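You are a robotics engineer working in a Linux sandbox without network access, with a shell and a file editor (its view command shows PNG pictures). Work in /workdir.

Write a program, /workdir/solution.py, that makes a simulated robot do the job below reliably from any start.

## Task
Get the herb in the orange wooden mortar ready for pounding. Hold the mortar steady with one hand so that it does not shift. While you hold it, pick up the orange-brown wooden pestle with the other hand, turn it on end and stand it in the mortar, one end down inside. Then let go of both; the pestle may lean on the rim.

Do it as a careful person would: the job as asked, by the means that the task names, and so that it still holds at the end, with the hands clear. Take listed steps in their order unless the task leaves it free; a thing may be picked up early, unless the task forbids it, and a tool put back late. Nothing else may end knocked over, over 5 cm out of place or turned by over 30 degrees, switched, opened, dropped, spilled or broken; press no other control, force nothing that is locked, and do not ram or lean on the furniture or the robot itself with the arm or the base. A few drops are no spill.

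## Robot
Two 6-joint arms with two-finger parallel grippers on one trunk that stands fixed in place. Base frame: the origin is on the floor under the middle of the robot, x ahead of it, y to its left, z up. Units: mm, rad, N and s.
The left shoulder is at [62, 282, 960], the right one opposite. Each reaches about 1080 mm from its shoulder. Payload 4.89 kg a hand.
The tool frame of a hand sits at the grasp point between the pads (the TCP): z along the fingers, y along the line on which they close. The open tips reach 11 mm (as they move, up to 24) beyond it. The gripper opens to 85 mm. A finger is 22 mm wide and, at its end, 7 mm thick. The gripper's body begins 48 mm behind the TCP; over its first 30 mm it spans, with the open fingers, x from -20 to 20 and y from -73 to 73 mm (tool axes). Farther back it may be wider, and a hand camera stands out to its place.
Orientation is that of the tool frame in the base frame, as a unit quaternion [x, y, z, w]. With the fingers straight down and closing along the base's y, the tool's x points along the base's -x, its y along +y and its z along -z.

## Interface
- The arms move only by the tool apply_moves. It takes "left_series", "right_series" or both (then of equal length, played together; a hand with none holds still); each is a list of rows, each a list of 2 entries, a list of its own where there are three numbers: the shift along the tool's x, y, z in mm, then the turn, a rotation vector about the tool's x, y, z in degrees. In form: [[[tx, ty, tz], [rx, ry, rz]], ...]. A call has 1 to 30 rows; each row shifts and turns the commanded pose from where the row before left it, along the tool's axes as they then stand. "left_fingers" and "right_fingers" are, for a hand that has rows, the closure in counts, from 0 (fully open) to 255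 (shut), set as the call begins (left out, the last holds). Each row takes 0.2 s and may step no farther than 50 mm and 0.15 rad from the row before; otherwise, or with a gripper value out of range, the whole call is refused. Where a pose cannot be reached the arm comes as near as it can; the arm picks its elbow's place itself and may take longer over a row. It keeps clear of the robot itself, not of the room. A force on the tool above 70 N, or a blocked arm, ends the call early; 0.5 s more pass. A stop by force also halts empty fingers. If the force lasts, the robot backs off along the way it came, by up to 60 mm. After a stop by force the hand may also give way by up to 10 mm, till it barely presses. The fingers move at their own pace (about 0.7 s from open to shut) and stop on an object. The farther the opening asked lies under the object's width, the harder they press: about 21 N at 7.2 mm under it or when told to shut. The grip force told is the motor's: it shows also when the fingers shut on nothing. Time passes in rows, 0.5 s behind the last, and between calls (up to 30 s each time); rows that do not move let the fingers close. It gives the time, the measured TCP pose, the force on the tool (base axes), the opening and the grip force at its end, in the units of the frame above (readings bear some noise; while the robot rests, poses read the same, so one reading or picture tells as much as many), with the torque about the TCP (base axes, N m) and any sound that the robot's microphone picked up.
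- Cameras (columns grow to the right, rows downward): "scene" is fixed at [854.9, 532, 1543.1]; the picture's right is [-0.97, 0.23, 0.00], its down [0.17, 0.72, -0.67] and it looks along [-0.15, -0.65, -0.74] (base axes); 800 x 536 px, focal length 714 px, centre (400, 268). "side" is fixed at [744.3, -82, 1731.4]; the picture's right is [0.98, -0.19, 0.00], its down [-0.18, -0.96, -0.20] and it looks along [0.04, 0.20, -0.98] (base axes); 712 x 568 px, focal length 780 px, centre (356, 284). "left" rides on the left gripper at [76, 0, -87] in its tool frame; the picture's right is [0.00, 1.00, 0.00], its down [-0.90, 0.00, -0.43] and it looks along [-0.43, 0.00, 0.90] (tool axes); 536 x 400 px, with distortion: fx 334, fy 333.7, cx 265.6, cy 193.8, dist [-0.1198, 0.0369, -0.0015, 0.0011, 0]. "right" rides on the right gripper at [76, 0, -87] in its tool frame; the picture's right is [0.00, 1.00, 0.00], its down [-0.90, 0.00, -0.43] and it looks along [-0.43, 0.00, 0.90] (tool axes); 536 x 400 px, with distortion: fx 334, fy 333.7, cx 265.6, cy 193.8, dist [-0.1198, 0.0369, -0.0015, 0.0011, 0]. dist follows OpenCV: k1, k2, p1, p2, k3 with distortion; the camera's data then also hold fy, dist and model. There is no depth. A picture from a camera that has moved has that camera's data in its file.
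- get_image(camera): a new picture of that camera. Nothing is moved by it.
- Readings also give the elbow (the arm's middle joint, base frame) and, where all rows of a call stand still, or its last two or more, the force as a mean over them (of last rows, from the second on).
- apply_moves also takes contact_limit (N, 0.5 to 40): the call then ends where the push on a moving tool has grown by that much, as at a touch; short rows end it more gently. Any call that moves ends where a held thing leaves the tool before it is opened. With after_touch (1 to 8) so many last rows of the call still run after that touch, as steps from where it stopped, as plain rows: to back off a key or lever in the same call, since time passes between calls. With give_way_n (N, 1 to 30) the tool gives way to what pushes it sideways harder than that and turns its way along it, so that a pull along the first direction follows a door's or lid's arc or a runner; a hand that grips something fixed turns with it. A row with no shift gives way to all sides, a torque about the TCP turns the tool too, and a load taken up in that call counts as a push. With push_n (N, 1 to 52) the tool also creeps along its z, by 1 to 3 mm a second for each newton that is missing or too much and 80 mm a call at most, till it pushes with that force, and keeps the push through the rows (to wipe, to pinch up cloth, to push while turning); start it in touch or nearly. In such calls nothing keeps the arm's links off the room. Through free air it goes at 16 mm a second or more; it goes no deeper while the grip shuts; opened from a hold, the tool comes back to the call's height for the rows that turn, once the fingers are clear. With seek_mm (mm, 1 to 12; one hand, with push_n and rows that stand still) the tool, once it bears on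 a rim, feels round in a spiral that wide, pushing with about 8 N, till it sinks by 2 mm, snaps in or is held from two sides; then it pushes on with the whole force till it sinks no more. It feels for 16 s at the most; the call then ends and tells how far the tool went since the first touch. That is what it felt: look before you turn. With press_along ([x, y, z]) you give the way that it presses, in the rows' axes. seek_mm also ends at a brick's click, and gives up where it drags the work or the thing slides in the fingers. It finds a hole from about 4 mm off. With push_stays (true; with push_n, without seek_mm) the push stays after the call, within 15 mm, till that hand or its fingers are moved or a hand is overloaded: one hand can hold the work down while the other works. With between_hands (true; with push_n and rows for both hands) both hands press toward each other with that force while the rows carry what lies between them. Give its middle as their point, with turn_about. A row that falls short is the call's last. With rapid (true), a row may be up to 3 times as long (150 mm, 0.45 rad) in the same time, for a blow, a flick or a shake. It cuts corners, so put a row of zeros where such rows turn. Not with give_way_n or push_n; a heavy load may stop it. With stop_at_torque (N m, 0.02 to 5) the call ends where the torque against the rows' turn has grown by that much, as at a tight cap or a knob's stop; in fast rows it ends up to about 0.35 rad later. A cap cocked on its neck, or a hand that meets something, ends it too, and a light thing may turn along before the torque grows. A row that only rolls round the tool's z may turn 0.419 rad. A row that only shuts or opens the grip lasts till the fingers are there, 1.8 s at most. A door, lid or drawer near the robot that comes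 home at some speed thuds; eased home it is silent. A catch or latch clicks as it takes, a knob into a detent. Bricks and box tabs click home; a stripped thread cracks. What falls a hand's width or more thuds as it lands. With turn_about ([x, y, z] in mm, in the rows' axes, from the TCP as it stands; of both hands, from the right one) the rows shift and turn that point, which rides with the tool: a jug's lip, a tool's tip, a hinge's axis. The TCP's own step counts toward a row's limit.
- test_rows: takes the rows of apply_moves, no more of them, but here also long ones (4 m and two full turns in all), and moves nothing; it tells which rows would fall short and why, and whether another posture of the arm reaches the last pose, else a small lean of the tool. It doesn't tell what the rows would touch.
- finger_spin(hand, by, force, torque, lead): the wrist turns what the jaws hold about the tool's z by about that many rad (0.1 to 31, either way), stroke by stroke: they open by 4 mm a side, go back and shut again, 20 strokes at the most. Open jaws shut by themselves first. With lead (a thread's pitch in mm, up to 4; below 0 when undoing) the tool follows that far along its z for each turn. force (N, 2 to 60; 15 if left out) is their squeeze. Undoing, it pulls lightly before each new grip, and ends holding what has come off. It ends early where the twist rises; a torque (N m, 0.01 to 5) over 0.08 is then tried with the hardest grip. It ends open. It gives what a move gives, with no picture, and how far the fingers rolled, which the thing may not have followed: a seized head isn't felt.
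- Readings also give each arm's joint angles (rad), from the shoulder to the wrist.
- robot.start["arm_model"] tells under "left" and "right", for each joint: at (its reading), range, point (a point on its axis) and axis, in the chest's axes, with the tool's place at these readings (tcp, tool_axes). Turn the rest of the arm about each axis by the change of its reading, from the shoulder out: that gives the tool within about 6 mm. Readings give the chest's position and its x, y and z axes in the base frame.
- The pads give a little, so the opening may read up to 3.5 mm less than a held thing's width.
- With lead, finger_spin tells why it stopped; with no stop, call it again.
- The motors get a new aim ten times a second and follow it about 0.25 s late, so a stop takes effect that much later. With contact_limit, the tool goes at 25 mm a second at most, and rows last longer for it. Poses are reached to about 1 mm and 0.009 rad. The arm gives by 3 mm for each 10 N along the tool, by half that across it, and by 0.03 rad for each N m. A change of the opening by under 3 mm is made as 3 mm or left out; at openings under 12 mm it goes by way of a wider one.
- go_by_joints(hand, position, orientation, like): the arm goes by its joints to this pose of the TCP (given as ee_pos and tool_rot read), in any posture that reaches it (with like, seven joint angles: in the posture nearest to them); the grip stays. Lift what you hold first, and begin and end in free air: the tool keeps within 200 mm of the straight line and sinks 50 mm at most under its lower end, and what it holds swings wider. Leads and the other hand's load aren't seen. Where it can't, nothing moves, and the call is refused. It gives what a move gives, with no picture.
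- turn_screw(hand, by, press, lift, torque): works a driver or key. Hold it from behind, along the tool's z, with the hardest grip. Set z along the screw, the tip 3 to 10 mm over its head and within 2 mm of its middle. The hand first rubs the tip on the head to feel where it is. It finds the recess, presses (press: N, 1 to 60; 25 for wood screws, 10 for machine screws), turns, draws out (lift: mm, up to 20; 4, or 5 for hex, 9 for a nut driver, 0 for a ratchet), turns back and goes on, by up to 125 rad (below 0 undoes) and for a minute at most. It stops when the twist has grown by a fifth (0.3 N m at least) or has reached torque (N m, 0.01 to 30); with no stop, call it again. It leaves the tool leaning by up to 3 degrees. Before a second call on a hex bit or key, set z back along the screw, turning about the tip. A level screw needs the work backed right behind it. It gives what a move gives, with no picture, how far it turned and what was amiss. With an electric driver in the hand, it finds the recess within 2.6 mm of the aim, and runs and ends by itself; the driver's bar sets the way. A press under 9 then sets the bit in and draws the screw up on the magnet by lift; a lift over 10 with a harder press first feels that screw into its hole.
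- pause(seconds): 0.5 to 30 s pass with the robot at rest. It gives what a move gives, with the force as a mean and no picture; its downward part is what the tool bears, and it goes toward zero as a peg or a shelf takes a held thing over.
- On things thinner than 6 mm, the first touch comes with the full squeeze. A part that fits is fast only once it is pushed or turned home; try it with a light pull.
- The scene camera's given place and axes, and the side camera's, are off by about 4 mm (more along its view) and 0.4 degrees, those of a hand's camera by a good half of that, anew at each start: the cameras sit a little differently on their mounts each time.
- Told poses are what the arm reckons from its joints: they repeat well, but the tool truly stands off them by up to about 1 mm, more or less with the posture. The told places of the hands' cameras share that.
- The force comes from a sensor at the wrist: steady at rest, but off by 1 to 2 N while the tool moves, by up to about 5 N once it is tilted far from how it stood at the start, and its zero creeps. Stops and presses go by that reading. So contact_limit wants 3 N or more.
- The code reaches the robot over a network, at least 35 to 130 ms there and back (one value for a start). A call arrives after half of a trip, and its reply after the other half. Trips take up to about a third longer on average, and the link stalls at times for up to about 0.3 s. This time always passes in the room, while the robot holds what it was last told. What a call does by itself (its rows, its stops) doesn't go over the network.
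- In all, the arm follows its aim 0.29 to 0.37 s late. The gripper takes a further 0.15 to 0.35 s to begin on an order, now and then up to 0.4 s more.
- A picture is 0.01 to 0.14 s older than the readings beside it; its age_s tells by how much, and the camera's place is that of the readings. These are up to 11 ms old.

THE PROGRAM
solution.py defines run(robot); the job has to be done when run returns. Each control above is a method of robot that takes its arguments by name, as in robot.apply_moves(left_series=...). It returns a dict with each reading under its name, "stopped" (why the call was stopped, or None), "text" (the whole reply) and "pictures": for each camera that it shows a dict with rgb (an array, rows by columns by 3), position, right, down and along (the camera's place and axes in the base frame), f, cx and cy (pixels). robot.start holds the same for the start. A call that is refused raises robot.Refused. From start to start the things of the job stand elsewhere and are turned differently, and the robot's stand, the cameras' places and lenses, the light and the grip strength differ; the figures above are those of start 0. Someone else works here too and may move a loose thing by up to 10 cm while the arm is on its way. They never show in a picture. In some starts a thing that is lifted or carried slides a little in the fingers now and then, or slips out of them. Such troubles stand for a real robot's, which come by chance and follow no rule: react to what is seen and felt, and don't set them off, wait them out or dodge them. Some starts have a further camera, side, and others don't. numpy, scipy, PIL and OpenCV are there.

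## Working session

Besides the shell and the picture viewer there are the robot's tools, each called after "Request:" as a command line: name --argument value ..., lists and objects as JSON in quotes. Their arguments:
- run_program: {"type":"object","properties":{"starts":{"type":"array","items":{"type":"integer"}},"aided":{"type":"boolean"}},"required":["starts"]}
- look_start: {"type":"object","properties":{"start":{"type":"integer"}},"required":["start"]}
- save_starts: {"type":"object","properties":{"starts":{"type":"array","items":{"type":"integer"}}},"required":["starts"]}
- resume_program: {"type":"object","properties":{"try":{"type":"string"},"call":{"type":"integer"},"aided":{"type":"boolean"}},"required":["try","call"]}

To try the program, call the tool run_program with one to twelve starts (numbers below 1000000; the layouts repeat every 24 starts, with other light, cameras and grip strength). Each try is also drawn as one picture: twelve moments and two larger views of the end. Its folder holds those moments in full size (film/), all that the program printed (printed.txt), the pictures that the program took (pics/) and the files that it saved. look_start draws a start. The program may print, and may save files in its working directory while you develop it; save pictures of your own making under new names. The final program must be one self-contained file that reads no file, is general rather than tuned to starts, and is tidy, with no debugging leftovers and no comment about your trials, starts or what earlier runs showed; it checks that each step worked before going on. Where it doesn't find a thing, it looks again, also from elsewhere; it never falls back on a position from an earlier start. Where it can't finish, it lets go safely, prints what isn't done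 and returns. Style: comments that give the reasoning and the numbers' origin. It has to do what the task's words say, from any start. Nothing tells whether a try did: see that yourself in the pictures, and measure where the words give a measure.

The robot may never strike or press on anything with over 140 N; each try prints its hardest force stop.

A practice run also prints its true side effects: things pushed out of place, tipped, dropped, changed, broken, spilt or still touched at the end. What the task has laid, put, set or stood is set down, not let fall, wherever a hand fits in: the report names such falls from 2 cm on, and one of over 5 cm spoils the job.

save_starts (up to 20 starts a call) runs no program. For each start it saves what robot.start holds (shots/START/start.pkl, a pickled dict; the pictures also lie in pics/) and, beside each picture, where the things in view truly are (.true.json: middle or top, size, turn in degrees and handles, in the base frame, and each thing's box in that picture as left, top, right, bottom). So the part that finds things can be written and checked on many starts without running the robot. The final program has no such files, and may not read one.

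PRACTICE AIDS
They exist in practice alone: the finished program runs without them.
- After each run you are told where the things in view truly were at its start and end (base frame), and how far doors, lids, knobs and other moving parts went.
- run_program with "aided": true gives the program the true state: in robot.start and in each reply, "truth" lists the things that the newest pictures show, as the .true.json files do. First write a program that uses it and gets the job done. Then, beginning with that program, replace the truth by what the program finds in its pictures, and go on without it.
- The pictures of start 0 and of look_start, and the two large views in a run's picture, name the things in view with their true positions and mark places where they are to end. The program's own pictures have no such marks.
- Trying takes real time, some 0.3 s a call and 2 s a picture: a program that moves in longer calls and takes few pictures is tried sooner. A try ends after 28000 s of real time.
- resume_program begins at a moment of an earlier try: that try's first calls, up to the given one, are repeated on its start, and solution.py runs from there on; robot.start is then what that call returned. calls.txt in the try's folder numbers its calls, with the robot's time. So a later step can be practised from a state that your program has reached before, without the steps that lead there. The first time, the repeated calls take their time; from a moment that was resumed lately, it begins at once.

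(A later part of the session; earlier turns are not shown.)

Request:
run_program --starts '[50,52,69,71,72,81,85,103]'

```text
start 50: the program ran to its end; ended at 113 s after 58 calls; force stops 0; side effects: none; picture: runs/023_start50/film.png
truly, at the start (base frame, mm): wooden mortar middle [946.0, -124.0, 805.0], turned -90.0 degrees; wooden pestle middle [963.0, 77.0, 766.0], turned 16.0 degrees; mortar top [946.0, -124.0, 776.0], turned -90.0 degrees; sealer plug middle [675.0, -229.0, 654.0], turned 0.0 degrees
truly, at the end (base frame, mm): wooden mortar middle [947.0, -125.0, 805.0], turned -91.0 degrees; wooden pestle middle [963.0, -95.0, 872.0], turned -122.0 degrees; mortar top [947.0, -125.0, 776.0], turned -91.0 degrees; sealer power key middle [1018.0, -202.0, 770.0], slid to -0.0 (shut 0.0, open 2.0); heat sealer middle [1048.0, -181.0, 760.0], turned 24.0 degrees; sealer jaw middle [1056.0, -150.0, 760.0], turned to 14.7 degrees (shut 15.0, open 0.0); sealed sachet middle [1065.0, 215.0, 796.0], turned -94.0 degrees; sealed sachet middle [1064.0, 219.0, 797.0], turned -94.0 degrees; scale tare key middle [1047.0, -101.0, 762.0], slid to -0.0 (shut 0.0, open 1.0); sealed sachet middle [1066.0, 223.0, 796.0], turned -94.0 degrees; sealed sachet middle [1066.0, 227.0, 797.0], turned -94.0 degrees; sealed sachet middle [1063.0, 237.0, 797.0], turned -94.0 degrees; sealed sachet middle [1066.0, 232.0, 797.0], turned -94.0 degrees; scale power key middle [1042.0, -65.0, 762.0], slid to -0.0 (shut 0.0, open 1.0); sealed sachet middle [1064.0, 241.0, 796.0], turned -94.0 degrees; sealed sachet middle [1063.0, 245.0, 797.0], turned -94.0 degrees
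truly, parts that move: scale tare key slides from 0 (shut) to 1 (open) mm: -0 at the start, -0 to -0 on the way, -0 at the end; sealer jaw turns from 15 (shut) to 0 (open) degrees: 14.7 at the start, 14.7 to 14.7 on the way, 14.7 at the end; scale power key slides from 0 (shut) to 1 (open) mm: -0 at the start, -0 to -0 on the way, -0 at the end; sealer power key slides from 0 (shut) to 2 (open) mm: -0 at the start, -0 to -0 on the way, -0 at the end
Setback: the left hand was stopped in row 4 (left hand): the held thing left the tool; the commanded pose is now the measured one.
Done: the pestle stands in the mortar and both hands are clear.

start 52: the program ran to its end; ended at 111 s after 58 calls; force stops 0; side effects: none; picture: runs/023_start52/film.png
truly, at the start (base frame, mm): wooden mortar middle [896.0, -124.0, 805.0], turned -90.0 degrees; wooden pestle middle [913.0, 77.0, 766.0], turned 16.0 degrees; mortar top [896.0, -124.0, 776.0], turned -90.0 degrees; sealer plug middle [625.0, -229.0, 654.0], turned 0.0 degrees
truly, at the end (base frame, mm): wooden mortar middle [896.0, -123.0, 805.0], turned -91.0 degrees; wooden pestle middle [913.0, -94.0, 872.0], turned -117.0 degrees; mortar top [896.0, -123.0, 776.0], turned -91.0 degrees; sealed sachet middle [1014.0, 219.0, 797.0], turned -94.0 degrees; sealed sachet middle [1016.0, 223.0, 796.0], turned -94.0 degrees; sealed sachet middle [1016.0, 227.0, 797.0], turned -94.0 degrees; sealed sachet middle [1016.0, 232.0, 797.0], turned -94.0 degrees; sealed sachet middle [1013.0, 237.0, 797.0], turned -94.0 degrees; sealer power key middle [968.0, -202.0, 770.0], slid to -0.0 (shut 0.0, open 2.0); sealed sachet middle [1014.0, 241.0, 796.0], turned -94.0 degrees; sealed sachet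 middle [1013.0, 245.0, 797.0], turned -94.0 degrees; sealed sachet middle [1013.0, 249.0, 796.0], turned -94.0 degrees; sealed sachet middle [1015.0, 254.0, 797.0], turned -94.0 degrees; sealed sachet middle [1014.0, 258.0, 796.0], turned -94.0 degrees; sealed sachet middle [1015.0, 262.0, 797.0], turned -94.0 degrees; sealed sachet middle [1016.0, 266.0, 797.0], turned -94.0 degrees
truly, parts that move: sealer power key slides from 0 (shut) to 2 (open) mm: -0 at the start, -0 to -0 on the way, -0 at the end; scale tare key slides from 0 (shut) to 1 (open) mm: -0 at the start, -0 to -0 on the way, -0 at the end; sealer jaw turns from 15 (shut) to 0 (open) degrees: 14.7 at the start, 14.7 to 14.7 on the way, 14.7 at the end; scale power key slides from 0 (shut) to 1 (open) mm: -0 at the start, -0 to -0 on the way, -0 at the end
Setback: the left hand was stopped in row 4 (left hand): the held thing left the tool; the commanded pose is now the measured one.
Done: the pestle stands in the mortar and both hands are clear.

start 69: the program ran to its end; ended at 110 s after 58 calls; force stops 0; side effects: none; picture: runs/023_start69/film.png
truly, at the start (base frame, mm): wooden mortar middle [946.0, -124.0, 805.0], turned -90.0 degrees; wooden pestle middle [963.0, 77.0, 766.0], turned 16.0 degrees; mortar top [946.0, -124.0, 776.0], turned -90.0 degrees; sealer plug middle [675.0, -229.0, 654.0], turned 0.0 degrees
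truly, at the end (base frame, mm): wooden mortar middle [947.0, -124.0, 805.0], turned -91.0 degrees; wooden pestle middle [966.0, -95.0, 872.0], turned -111.0 degrees; mortar top [947.0, -124.0, 776.0], turned -91.0 degrees; sealer power key middle [1018.0, -202.0, 770.0], slid to -0.0 (shut 0.0, open 2.0); heat sealer middle [1048.0, -181.0, 760.0], turned 24.0 degrees; sealer jaw middle [1056.0, -149.0, 760.0], turned to 14.7 degrees (shut 15.0, open 0.0); sealed sachet middle [1065.0, 215.0, 796.0], turned -94.0 degrees; sealed sachet middle [1064.0, 219.0, 797.0], turned -94.0 degrees; sealed sachet middle [1066.0, 223.0, 796.0], turned -94.0 degrees; scale tare key middle [1047.0, -101.0, 762.0], slid to -0.0 (shut 0.0, open 1.0); sealed sachet middle [1066.0, 227.0, 797.0], turned -94.0 degrees; sealed sachet middle [1063.0, 237.0, 797.0], turned -94.0 degrees; sealed sachet middle [1066.0, 232.0, 797.0], turned -94.0 degrees; sealed sachet middle [1064.0, 241.0, 796.0], turned -94.0 degrees; scale power key middle [1042.0, -65.0, 762.0], slid to -0.0 (shut 0.0, open 1.0); sealed sachet middle [1063.0, 246.0, 797.0], turned -94.0 degrees
truly, parts that move: scale tare key slides from 0 (shut) to 1 (open) mm: -0 at the start, -0 to -0 on the way, -0 at the end; sealer jaw turns from 15 (shut) to 0 (open) degrees: 14.7 at the start, 14.7 to 14.7 on the way, 14.7 at the end; scale power key slides from 0 (shut) to 1 (open) mm: -0 at the start, -0 to -0 on the way, -0 at the end; sealer power key slides from 0 (shut) to 2 (open) mm: -0 at the start, -0 to -0 on the way, -0 at the end
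Setback: the left hand was stopped in row 4 (left hand): the held thing left the tool; the commanded pose is now the measured one.
Done: the pestle stands in the mortar and both hands are clear.

start 71: the program ran to its end; ended at 84 s after 43 calls; force stops 0; side effects: none; picture: runs/023_start71/film.png
truly, at the start (base frame, mm): wooden mortar middle [946.0, -124.0, 805.0], turned -90.0 degrees; wooden pestle middle [963.0, 77.0, 766.0], turned 16.0 degrees; mortar top [946.0, -124.0, 776.0], turned -90.0 degrees; sealer plug middle [675.0, -229.0, 654.0], turned 0.0 degrees
truly, at the end (base frame, mm): wooden mortar middle [947.0, -124.0, 805.0], turned -92.0 degrees; wooden pestle middle [952.0, -90.0, 871.0], turned -98.0 degrees; mortar top [947.0, -124.0, 776.0], turned -92.0 degrees; sealer power key middle [1018.0, -202.0, 770.0], slid to -0.0 (shut 0.0, open 2.0); sealed sachet middle [1064.0, 219.0, 797.0], turned -94.0 degrees; sealed sachet middle [1066.0, 223.0, 796.0], turned -94.0 degrees; sealed sachet middle [1066.0, 227.0, 797.0], turned -94.0 degrees; sealed sachet middle [1063.0, 237.0, 797.0], turned -94.0 degrees; sealed sachet middle [1066.0, 232.0, 797.0], turned -94.0 degrees; heat sealer middle [1048.0, -181.0, 760.0], turned 24.0 degrees; sealed sachet middle [1064.0, 241.0, 796.0], turned -94.0 degrees; sealed sachet middle [1063.0, 246.0, 797.0], turned -94.0 degrees; sealed sachet middle [1063.0, 249.0, 796.0], turned -94.0 degrees; sealed sachet middle [1065.0, 254.0, 797.0], turned -94.0 degrees; sealer jaw middle [1056.0, -149.0, 760.0], turned to 14.7 degrees (shut 15.0, open 0.0); sealed sachet middle [1064.0, 258.0, 796.0], turned -94.0 degrees
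truly, parts that move: sealer power key slides from 0 (shut) to 2 (open) mm: -0 at the start, -0 to -0 on the way, -0 at the end; scale tare key slides from 0 (shut) to 1 (open) mm: -0 at the start, -0 to -0 on the way, -0 at the end; sealer jaw turns from 15 (shut) to 0 (open) degrees: 14.7 at the start, 14.7 to 14.7 on the way, 14.7 at the end; scale power key slides from 0 (shut) to 1 (open) mm: -0 at the start, -0 to -0 on the way, -0 at the end
The pestle's end is seen 6 mm off; the hand allows for it.
The pestle's end is seen 7 mm off; the hand allows for it.
Done: the pestle stands in the mortar and both hands are clear.

start 72: the program ran to its end; ended at 80 s after 41 calls; force stops 0; side effects: none; picture: runs/023_start72/film.png
truly, at the start (base frame, mm): wooden mortar middle [896.0, -74.0, 805.0], turned -90.0 degrees; wooden pestle middle [913.0, 127.0, 766.0], turned 16.0 degrees; mortar top [896.0, -74.0, 776.0], turned -90.0 degrees; sealer plug middle [625.0, -179.0, 654.0], turned 0.0 degrees
truly, at the end (base frame, mm): wooden mortar middle [895.0, -74.0, 805.0], turned -90.0 degrees; wooden pestle middle [911.0, -43.0, 871.0], turned -116.0 degrees; mortar top [895.0, -74.0, 776.0], turned -90.0 degrees; sealed sachet middle [1016.0, 273.0, 796.0], turned -94.0 degrees; sealed sachet middle [1016.0, 277.0, 797.0], turned -94.0 degrees; sealed sachet middle [1016.0, 282.0, 797.0], turned -94.0 degrees; sealed sachet middle [1013.0, 287.0, 797.0], turned -94.0 degrees; sealed sachet middle [1013.0, 295.0, 797.0], turned -94.0 degrees; sealed sachet middle [1013.0, 299.0, 796.0], turned -94.0 degrees; sealed sachet middle [1015.0, 304.0, 797.0], turned -94.0 degrees; sealer power key middle [968.0, -152.0, 770.0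], slid to -0.0 (shut 0.0, open 2.0); sealed sachet middle [1015.0, 312.0, 797.0], turned -94.0 degrees; sealed sachet middle [1016.0, 316.0, 797.0], turned -94.0 degrees; sealed sachet middle [1016.0, 320.0, 797.0], turned -94.0 degrees; sealed sachet middle [1016.0, 330.0, 797.0], turned -94.0 degrees; sealed sachet middle [1016.0, 338.0, 796.0], turned -94.0 degrees
truly, parts that move: sealer power key slides from 0 (shut) to 2 (open) mm: -0 at the start, -0 to -0 on the way, -0 at the end; sealer jaw turns from 15 (shut) to 0 (open) degrees: 14.7 at the start, 14.7 to 14.7 on the way, 14.7 at the end; scale tare key slides from 0 (shut) to 1 (open) mm: -0 at the start, -0 to -0 on the way, -0 at the end; scale power key slides from 0 (shut) to 1 (open) mm: -0 at the start, -0 to -0 on the way, -0 at the end
Done: the pestle stands in the mortar and both hands are clear.

start 81: the program ran to its end; ended at 105 s after 60 calls; force stops 0; side effects: none; picture: runs/023_start81/film.png
truly, at the start (base frame, mm): wooden mortar middle [896.0, -74.0, 805.0], turned -90.0 degrees; wooden pestle middle [913.0, 127.0, 766.0], turned 16.0 degrees; mortar top [896.0, -74.0, 776.0], turned -90.0 degrees; sealed sachet middle [1014.0, 269.0, 797.0], turned -94.0 degrees; sealed sachet middle [1013.0, 287.0, 797.0], turned -94.0 degrees; sealed sachet middle [1015.0, 265.0, 796.0], turned -94.0 degrees; sealed sachet middle [1016.0, 273.0, 796.0], turned -94.0 degrees; sealed sachet middle [1013.0, 295.0, 797.0], turned -94.0 degrees; sealed sachet middle [1016.0, 277.0, 797.0], turned -94.0 degrees; sealed sachet middle [1014.0, 291.0, 796.0], turned -94.0 degrees; sealed sachet middle [1016.0, 282.0, 797.0], turned -94.0 degrees; sealed sachet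 middle [1013.0, 299.0, 796.0], turned -94.0 degrees; sealed sachet middle [1015.0, 304.0, 797.0], turned -94.0 degrees; sealed sachet middle [1014.0, 308.0, 796.0], turned -94.0 degrees; sealed sachet middle [1015.0, 312.0, 797.0], turned -94.0 degrees; sealed sachet middle [1016.0, 316.0, 797.0], turned -94.0 degrees
truly, at the end (base frame, mm): wooden mortar middle [895.0, -75.0, 805.0], turned -89.0 degrees; wooden pestle middle [900.0, -41.0, 871.0], turned -97.0 degrees; mortar top [895.0, -75.0, 776.0], turned -89.0 degrees; sealer power key middle [968.0, -152.0, 770.0], slid to -0.0 (shut 0.0, open 2.0); sealed sachet middle [1015.0, 265.0, 796.0], turned -94.0 degrees; sealed sachet middle [1014.0, 269.0, 797.0], turned -94.0 degrees; heat sealer middle [998.0, -131.0, 760.0], turned 24.0 degrees; sealed sachet middle [1016.0, 273.0, 796.0], turned -94.0 degrees; sealed sachet middle [1016.0, 277.0, 797.0], turned -94.0 degrees; sealed sachet middle [1013.0, 287.0, 797.0], turned -94.0 degrees; sealed sachet middle [1016.0, 282.0, 797.0], turned -94.0 degrees; sealed sachet middle [1014.0, 291.0, 796.0], turned -94.0 degrees; sealed sachet middle [1013.0, 295.0, 797.0], turned -94.0 degrees; sealer jaw middle [1006.0, -100.0, 760.0], turned to 14.7 degrees (shut 15.0, open 0.0); sealed sachet middle [1013.0, 299.0, 796.0], turned -94.0 degrees; sealed sachet middle [1015.0, 304.0, 797.0], turned -94.0 degrees
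truly, parts that move: sealer power key slides from 0 (shut) to 2 (open) mm: -0 at the start, -0 to -0 on the way, -0 at the end; scale tare key slides from 0 (shut) to 1 (open) mm: -0 at the start, -0 to -0 on the way, -0 at the end; sealer jaw turns from 15 (shut) to 0 (open) degrees: 14.7 at the start, 14.7 to 14.7 on the way, 14.7 at the end; scale power key slides from 0 (shut) to 1 (open) mm: -0 at the start, -0 to -0 on the way, -0 at the end
Setback: the left hand was stopped in row 4 (left hand): the held thing left the tool; the commanded pose is now the measured one.
The pestle's end is seen 13 mm off; the hand allows for it.
The pestle's end is seen 12 mm off; the hand allows for it.
Done: the pestle stands in the mortar and both hands are clear.

start 85: the program ran to its end; ended at 105 s after 60 calls; force stops 0; side effects: none; picture: runs/023_start85/film.png
truly, at the start (base frame, mm): wooden mortar middle [896.0, -124.0, 805.0], turned -90.0 degrees; wooden pestle middle [913.0, 77.0, 766.0], turned 16.0 degrees; mortar top [896.0, -124.0, 776.0], turned -90.0 degrees; sealer plug middle [625.0, -229.0, 654.0], turned 0.0 degrees; sealed sachet middle [1013.0, 237.0, 797.0], turned -94.0 degrees; sealed sachet middle [1013.0, 245.0, 797.0], turned -94.0 degrees; sealed sachet middle [1013.0, 249.0, 796.0], turned -94.0 degrees; sealed sachet middle [1014.0, 241.0, 796.0], turned -94.0 degrees; spare plastic liner sheet middle [865.0, 471.0, 749.0], its own corners [[755.0, 556.0, 749.0], [755.0, 386.0, 749.0], [975.0, 386.0, 750.0], [975.0, 556.0, 749.0]], 100% lying open; sealed sachet middle [1014.0, 219.0, 797.0], turned -94.0 degrees; sealed sachet middle [1015.0, 254.0, 797.0], turned -94.0 degrees; sealed sachet middle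 [1014.0, 258.0, 796.0], turned -94.0 degrees; sealed sachet middle [1015.0, 262.0, 797.0], turned -94.0 degrees; sealed sachet middle [1016.0, 232.0, 797.0], turned -94.0 degrees; sealed sachet middle [1015.0, 215.0, 796.0], turned -94.0 degrees; sealed sachet middle [1016.0, 266.0, 797.0], turned -94.0 degrees
truly, at the end (base frame, mm): wooden mortar middle [896.0, -124.0, 805.0], turned -90.0 degrees; wooden pestle middle [902.0, -90.0, 870.0], turned -93.0 degrees; mortar top [896.0, -124.0, 776.0], turned -90.0 degrees; sealer power key middle [968.0, -202.0, 770.0], slid to -0.0 (shut 0.0, open 2.0); sealed sachet middle [1015.0, 215.0, 796.0], turned -94.0 degrees; sealed sachet middle [1014.0, 219.0, 797.0], turned -94.0 degrees; sealed sachet middle [1016.0, 223.0, 796.0], turned -94.0 degrees; sealed sachet middle [1016.0, 227.0, 797.0], turned -94.0 degrees; sealed sachet middle [1013.0, 237.0, 797.0], turned -94.0 degrees; sealed sachet middle [1016.0, 232.0, 797.0], turned -94.0 degrees; sealed sachet middle [1014.0, 241.0, 796.0], turned -94.0 degrees; sealed sachet middle [1013.0, 245.0, 797.0], turned -94.0 degrees; heat sealer middle [998.0, -181.0, 760.0], turned 24.0 degrees; sealed sachet middle [1013.0, 249.0, 796.0], turned -94.0 degrees; sealed sachet middle [1015.0, 254.0, 797.0], turned -94.0 degrees; sealed sachet middle [1014.0, 258.0, 796.0], turned -94.0 degrees
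truly, parts that move: sealer power key slides from 0 (shut) to 2 (open) mm: -0 at the start, -0 to -0 on the way, -0 at the end; scale tare key slides from 0 (shut) to 1 (open) mm: -0 at the start, -0 to -0 on the way, -0 at the end; sealer jaw turns from 15 (shut) to 0 (open) degrees: 14.7 at the start, 14.7 to 14.7 on the way, 14.7 at the end; scale power key slides from 0 (shut) to 1 (open) mm: -0 at the start, -0 to -0 on the way, -0 at the end
Setback: the left hand was stopped in row 4 (left hand): the held thing left the tool; the commanded pose is now the measured one.
The pestle's end is seen 13 mm off; the hand allows for it.
The pestle's end is seen 12 mm off; the hand allows for it.
Done: the pestle stands in the mortar and both hands are clear.

start 103: the program ran to its end; ended at 82 s after 41 calls; force stops 0; side effects: none; picture: runs/023_start103/film.png
truly, at the start (base frame, mm): wooden mortar middle [896.0, -124.0, 805.0], turned -90.0 degrees; wooden pestle middle [913.0, 77.0, 766.0], turned 16.0 degrees; mortar top [896.0, -124.0, 776.0], turned -90.0 degrees; sealer plug middle [625.0, -229.0, 654.0], turned 0.0 degrees
truly, at the end (base frame, mm): wooden mortar middle [896.0, -124.0, 805.0], turned -90.0 degrees; wooden pestle middle [913.0, -94.0, 872.0], turned -123.0 degrees; mortar top [896.0, -124.0, 776.0], turned -90.0 degrees; sealed sachet middle [1015.0, 215.0, 796.0], turned -94.0 degrees; sealed sachet middle [1014.0, 219.0, 797.0], turned -94.0 degrees; sealed sachet middle [1016.0, 223.0, 796.0], turned -94.0 degrees; sealed sachet middle [1016.0, 227.0, 797.0], turned -94.0 degrees; sealed sachet middle [1016.0, 232.0, 797.0], turned -94.0 degrees; sealed sachet middle [1013.0, 237.0, 797.0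], turned -94.0 degrees; sealer power key middle [968.0, -202.0, 770.0], slid to -0.0 (shut 0.0, open 2.0); sealed sachet middle [1014.0, 241.0, 796.0], turned -94.0 degrees; sealed sachet middle [1013.0, 245.0, 797.0], turned -94.0 degrees; sealed sachet middle [1013.0, 249.0, 796.0], turned -94.0 degrees; sealed sachet middle [1015.0, 254.0, 797.0], turned -94.0 degrees; sealed sachet middle [1014.0, 258.0, 796.0], turned -94.0 degrees; sealed sachet middle [1015.0, 262.0, 797.0], turned -94.0 degrees
truly, parts that move: sealer power key slides from 0 (shut) to 2 (open) mm: -0 at the start, -0 to -0 on the way, -0 at the end; scale tare key slides from 0 (shut) to 1 (open) mm: -0 at the start, -0 to -0 on the way, -0 at the end; sealer jaw turns from 15 (shut) to 0 (open) degrees: 14.7 at the start, 14.7 to 14.7 on the way, 14.7 at the end; scale power key slides from 0 (shut) to 1 (open) mm: -0 at the start, -0 to -0 on the way, -0 at the end
Done: the pestle stands in the mortar and both hands are clear.
```

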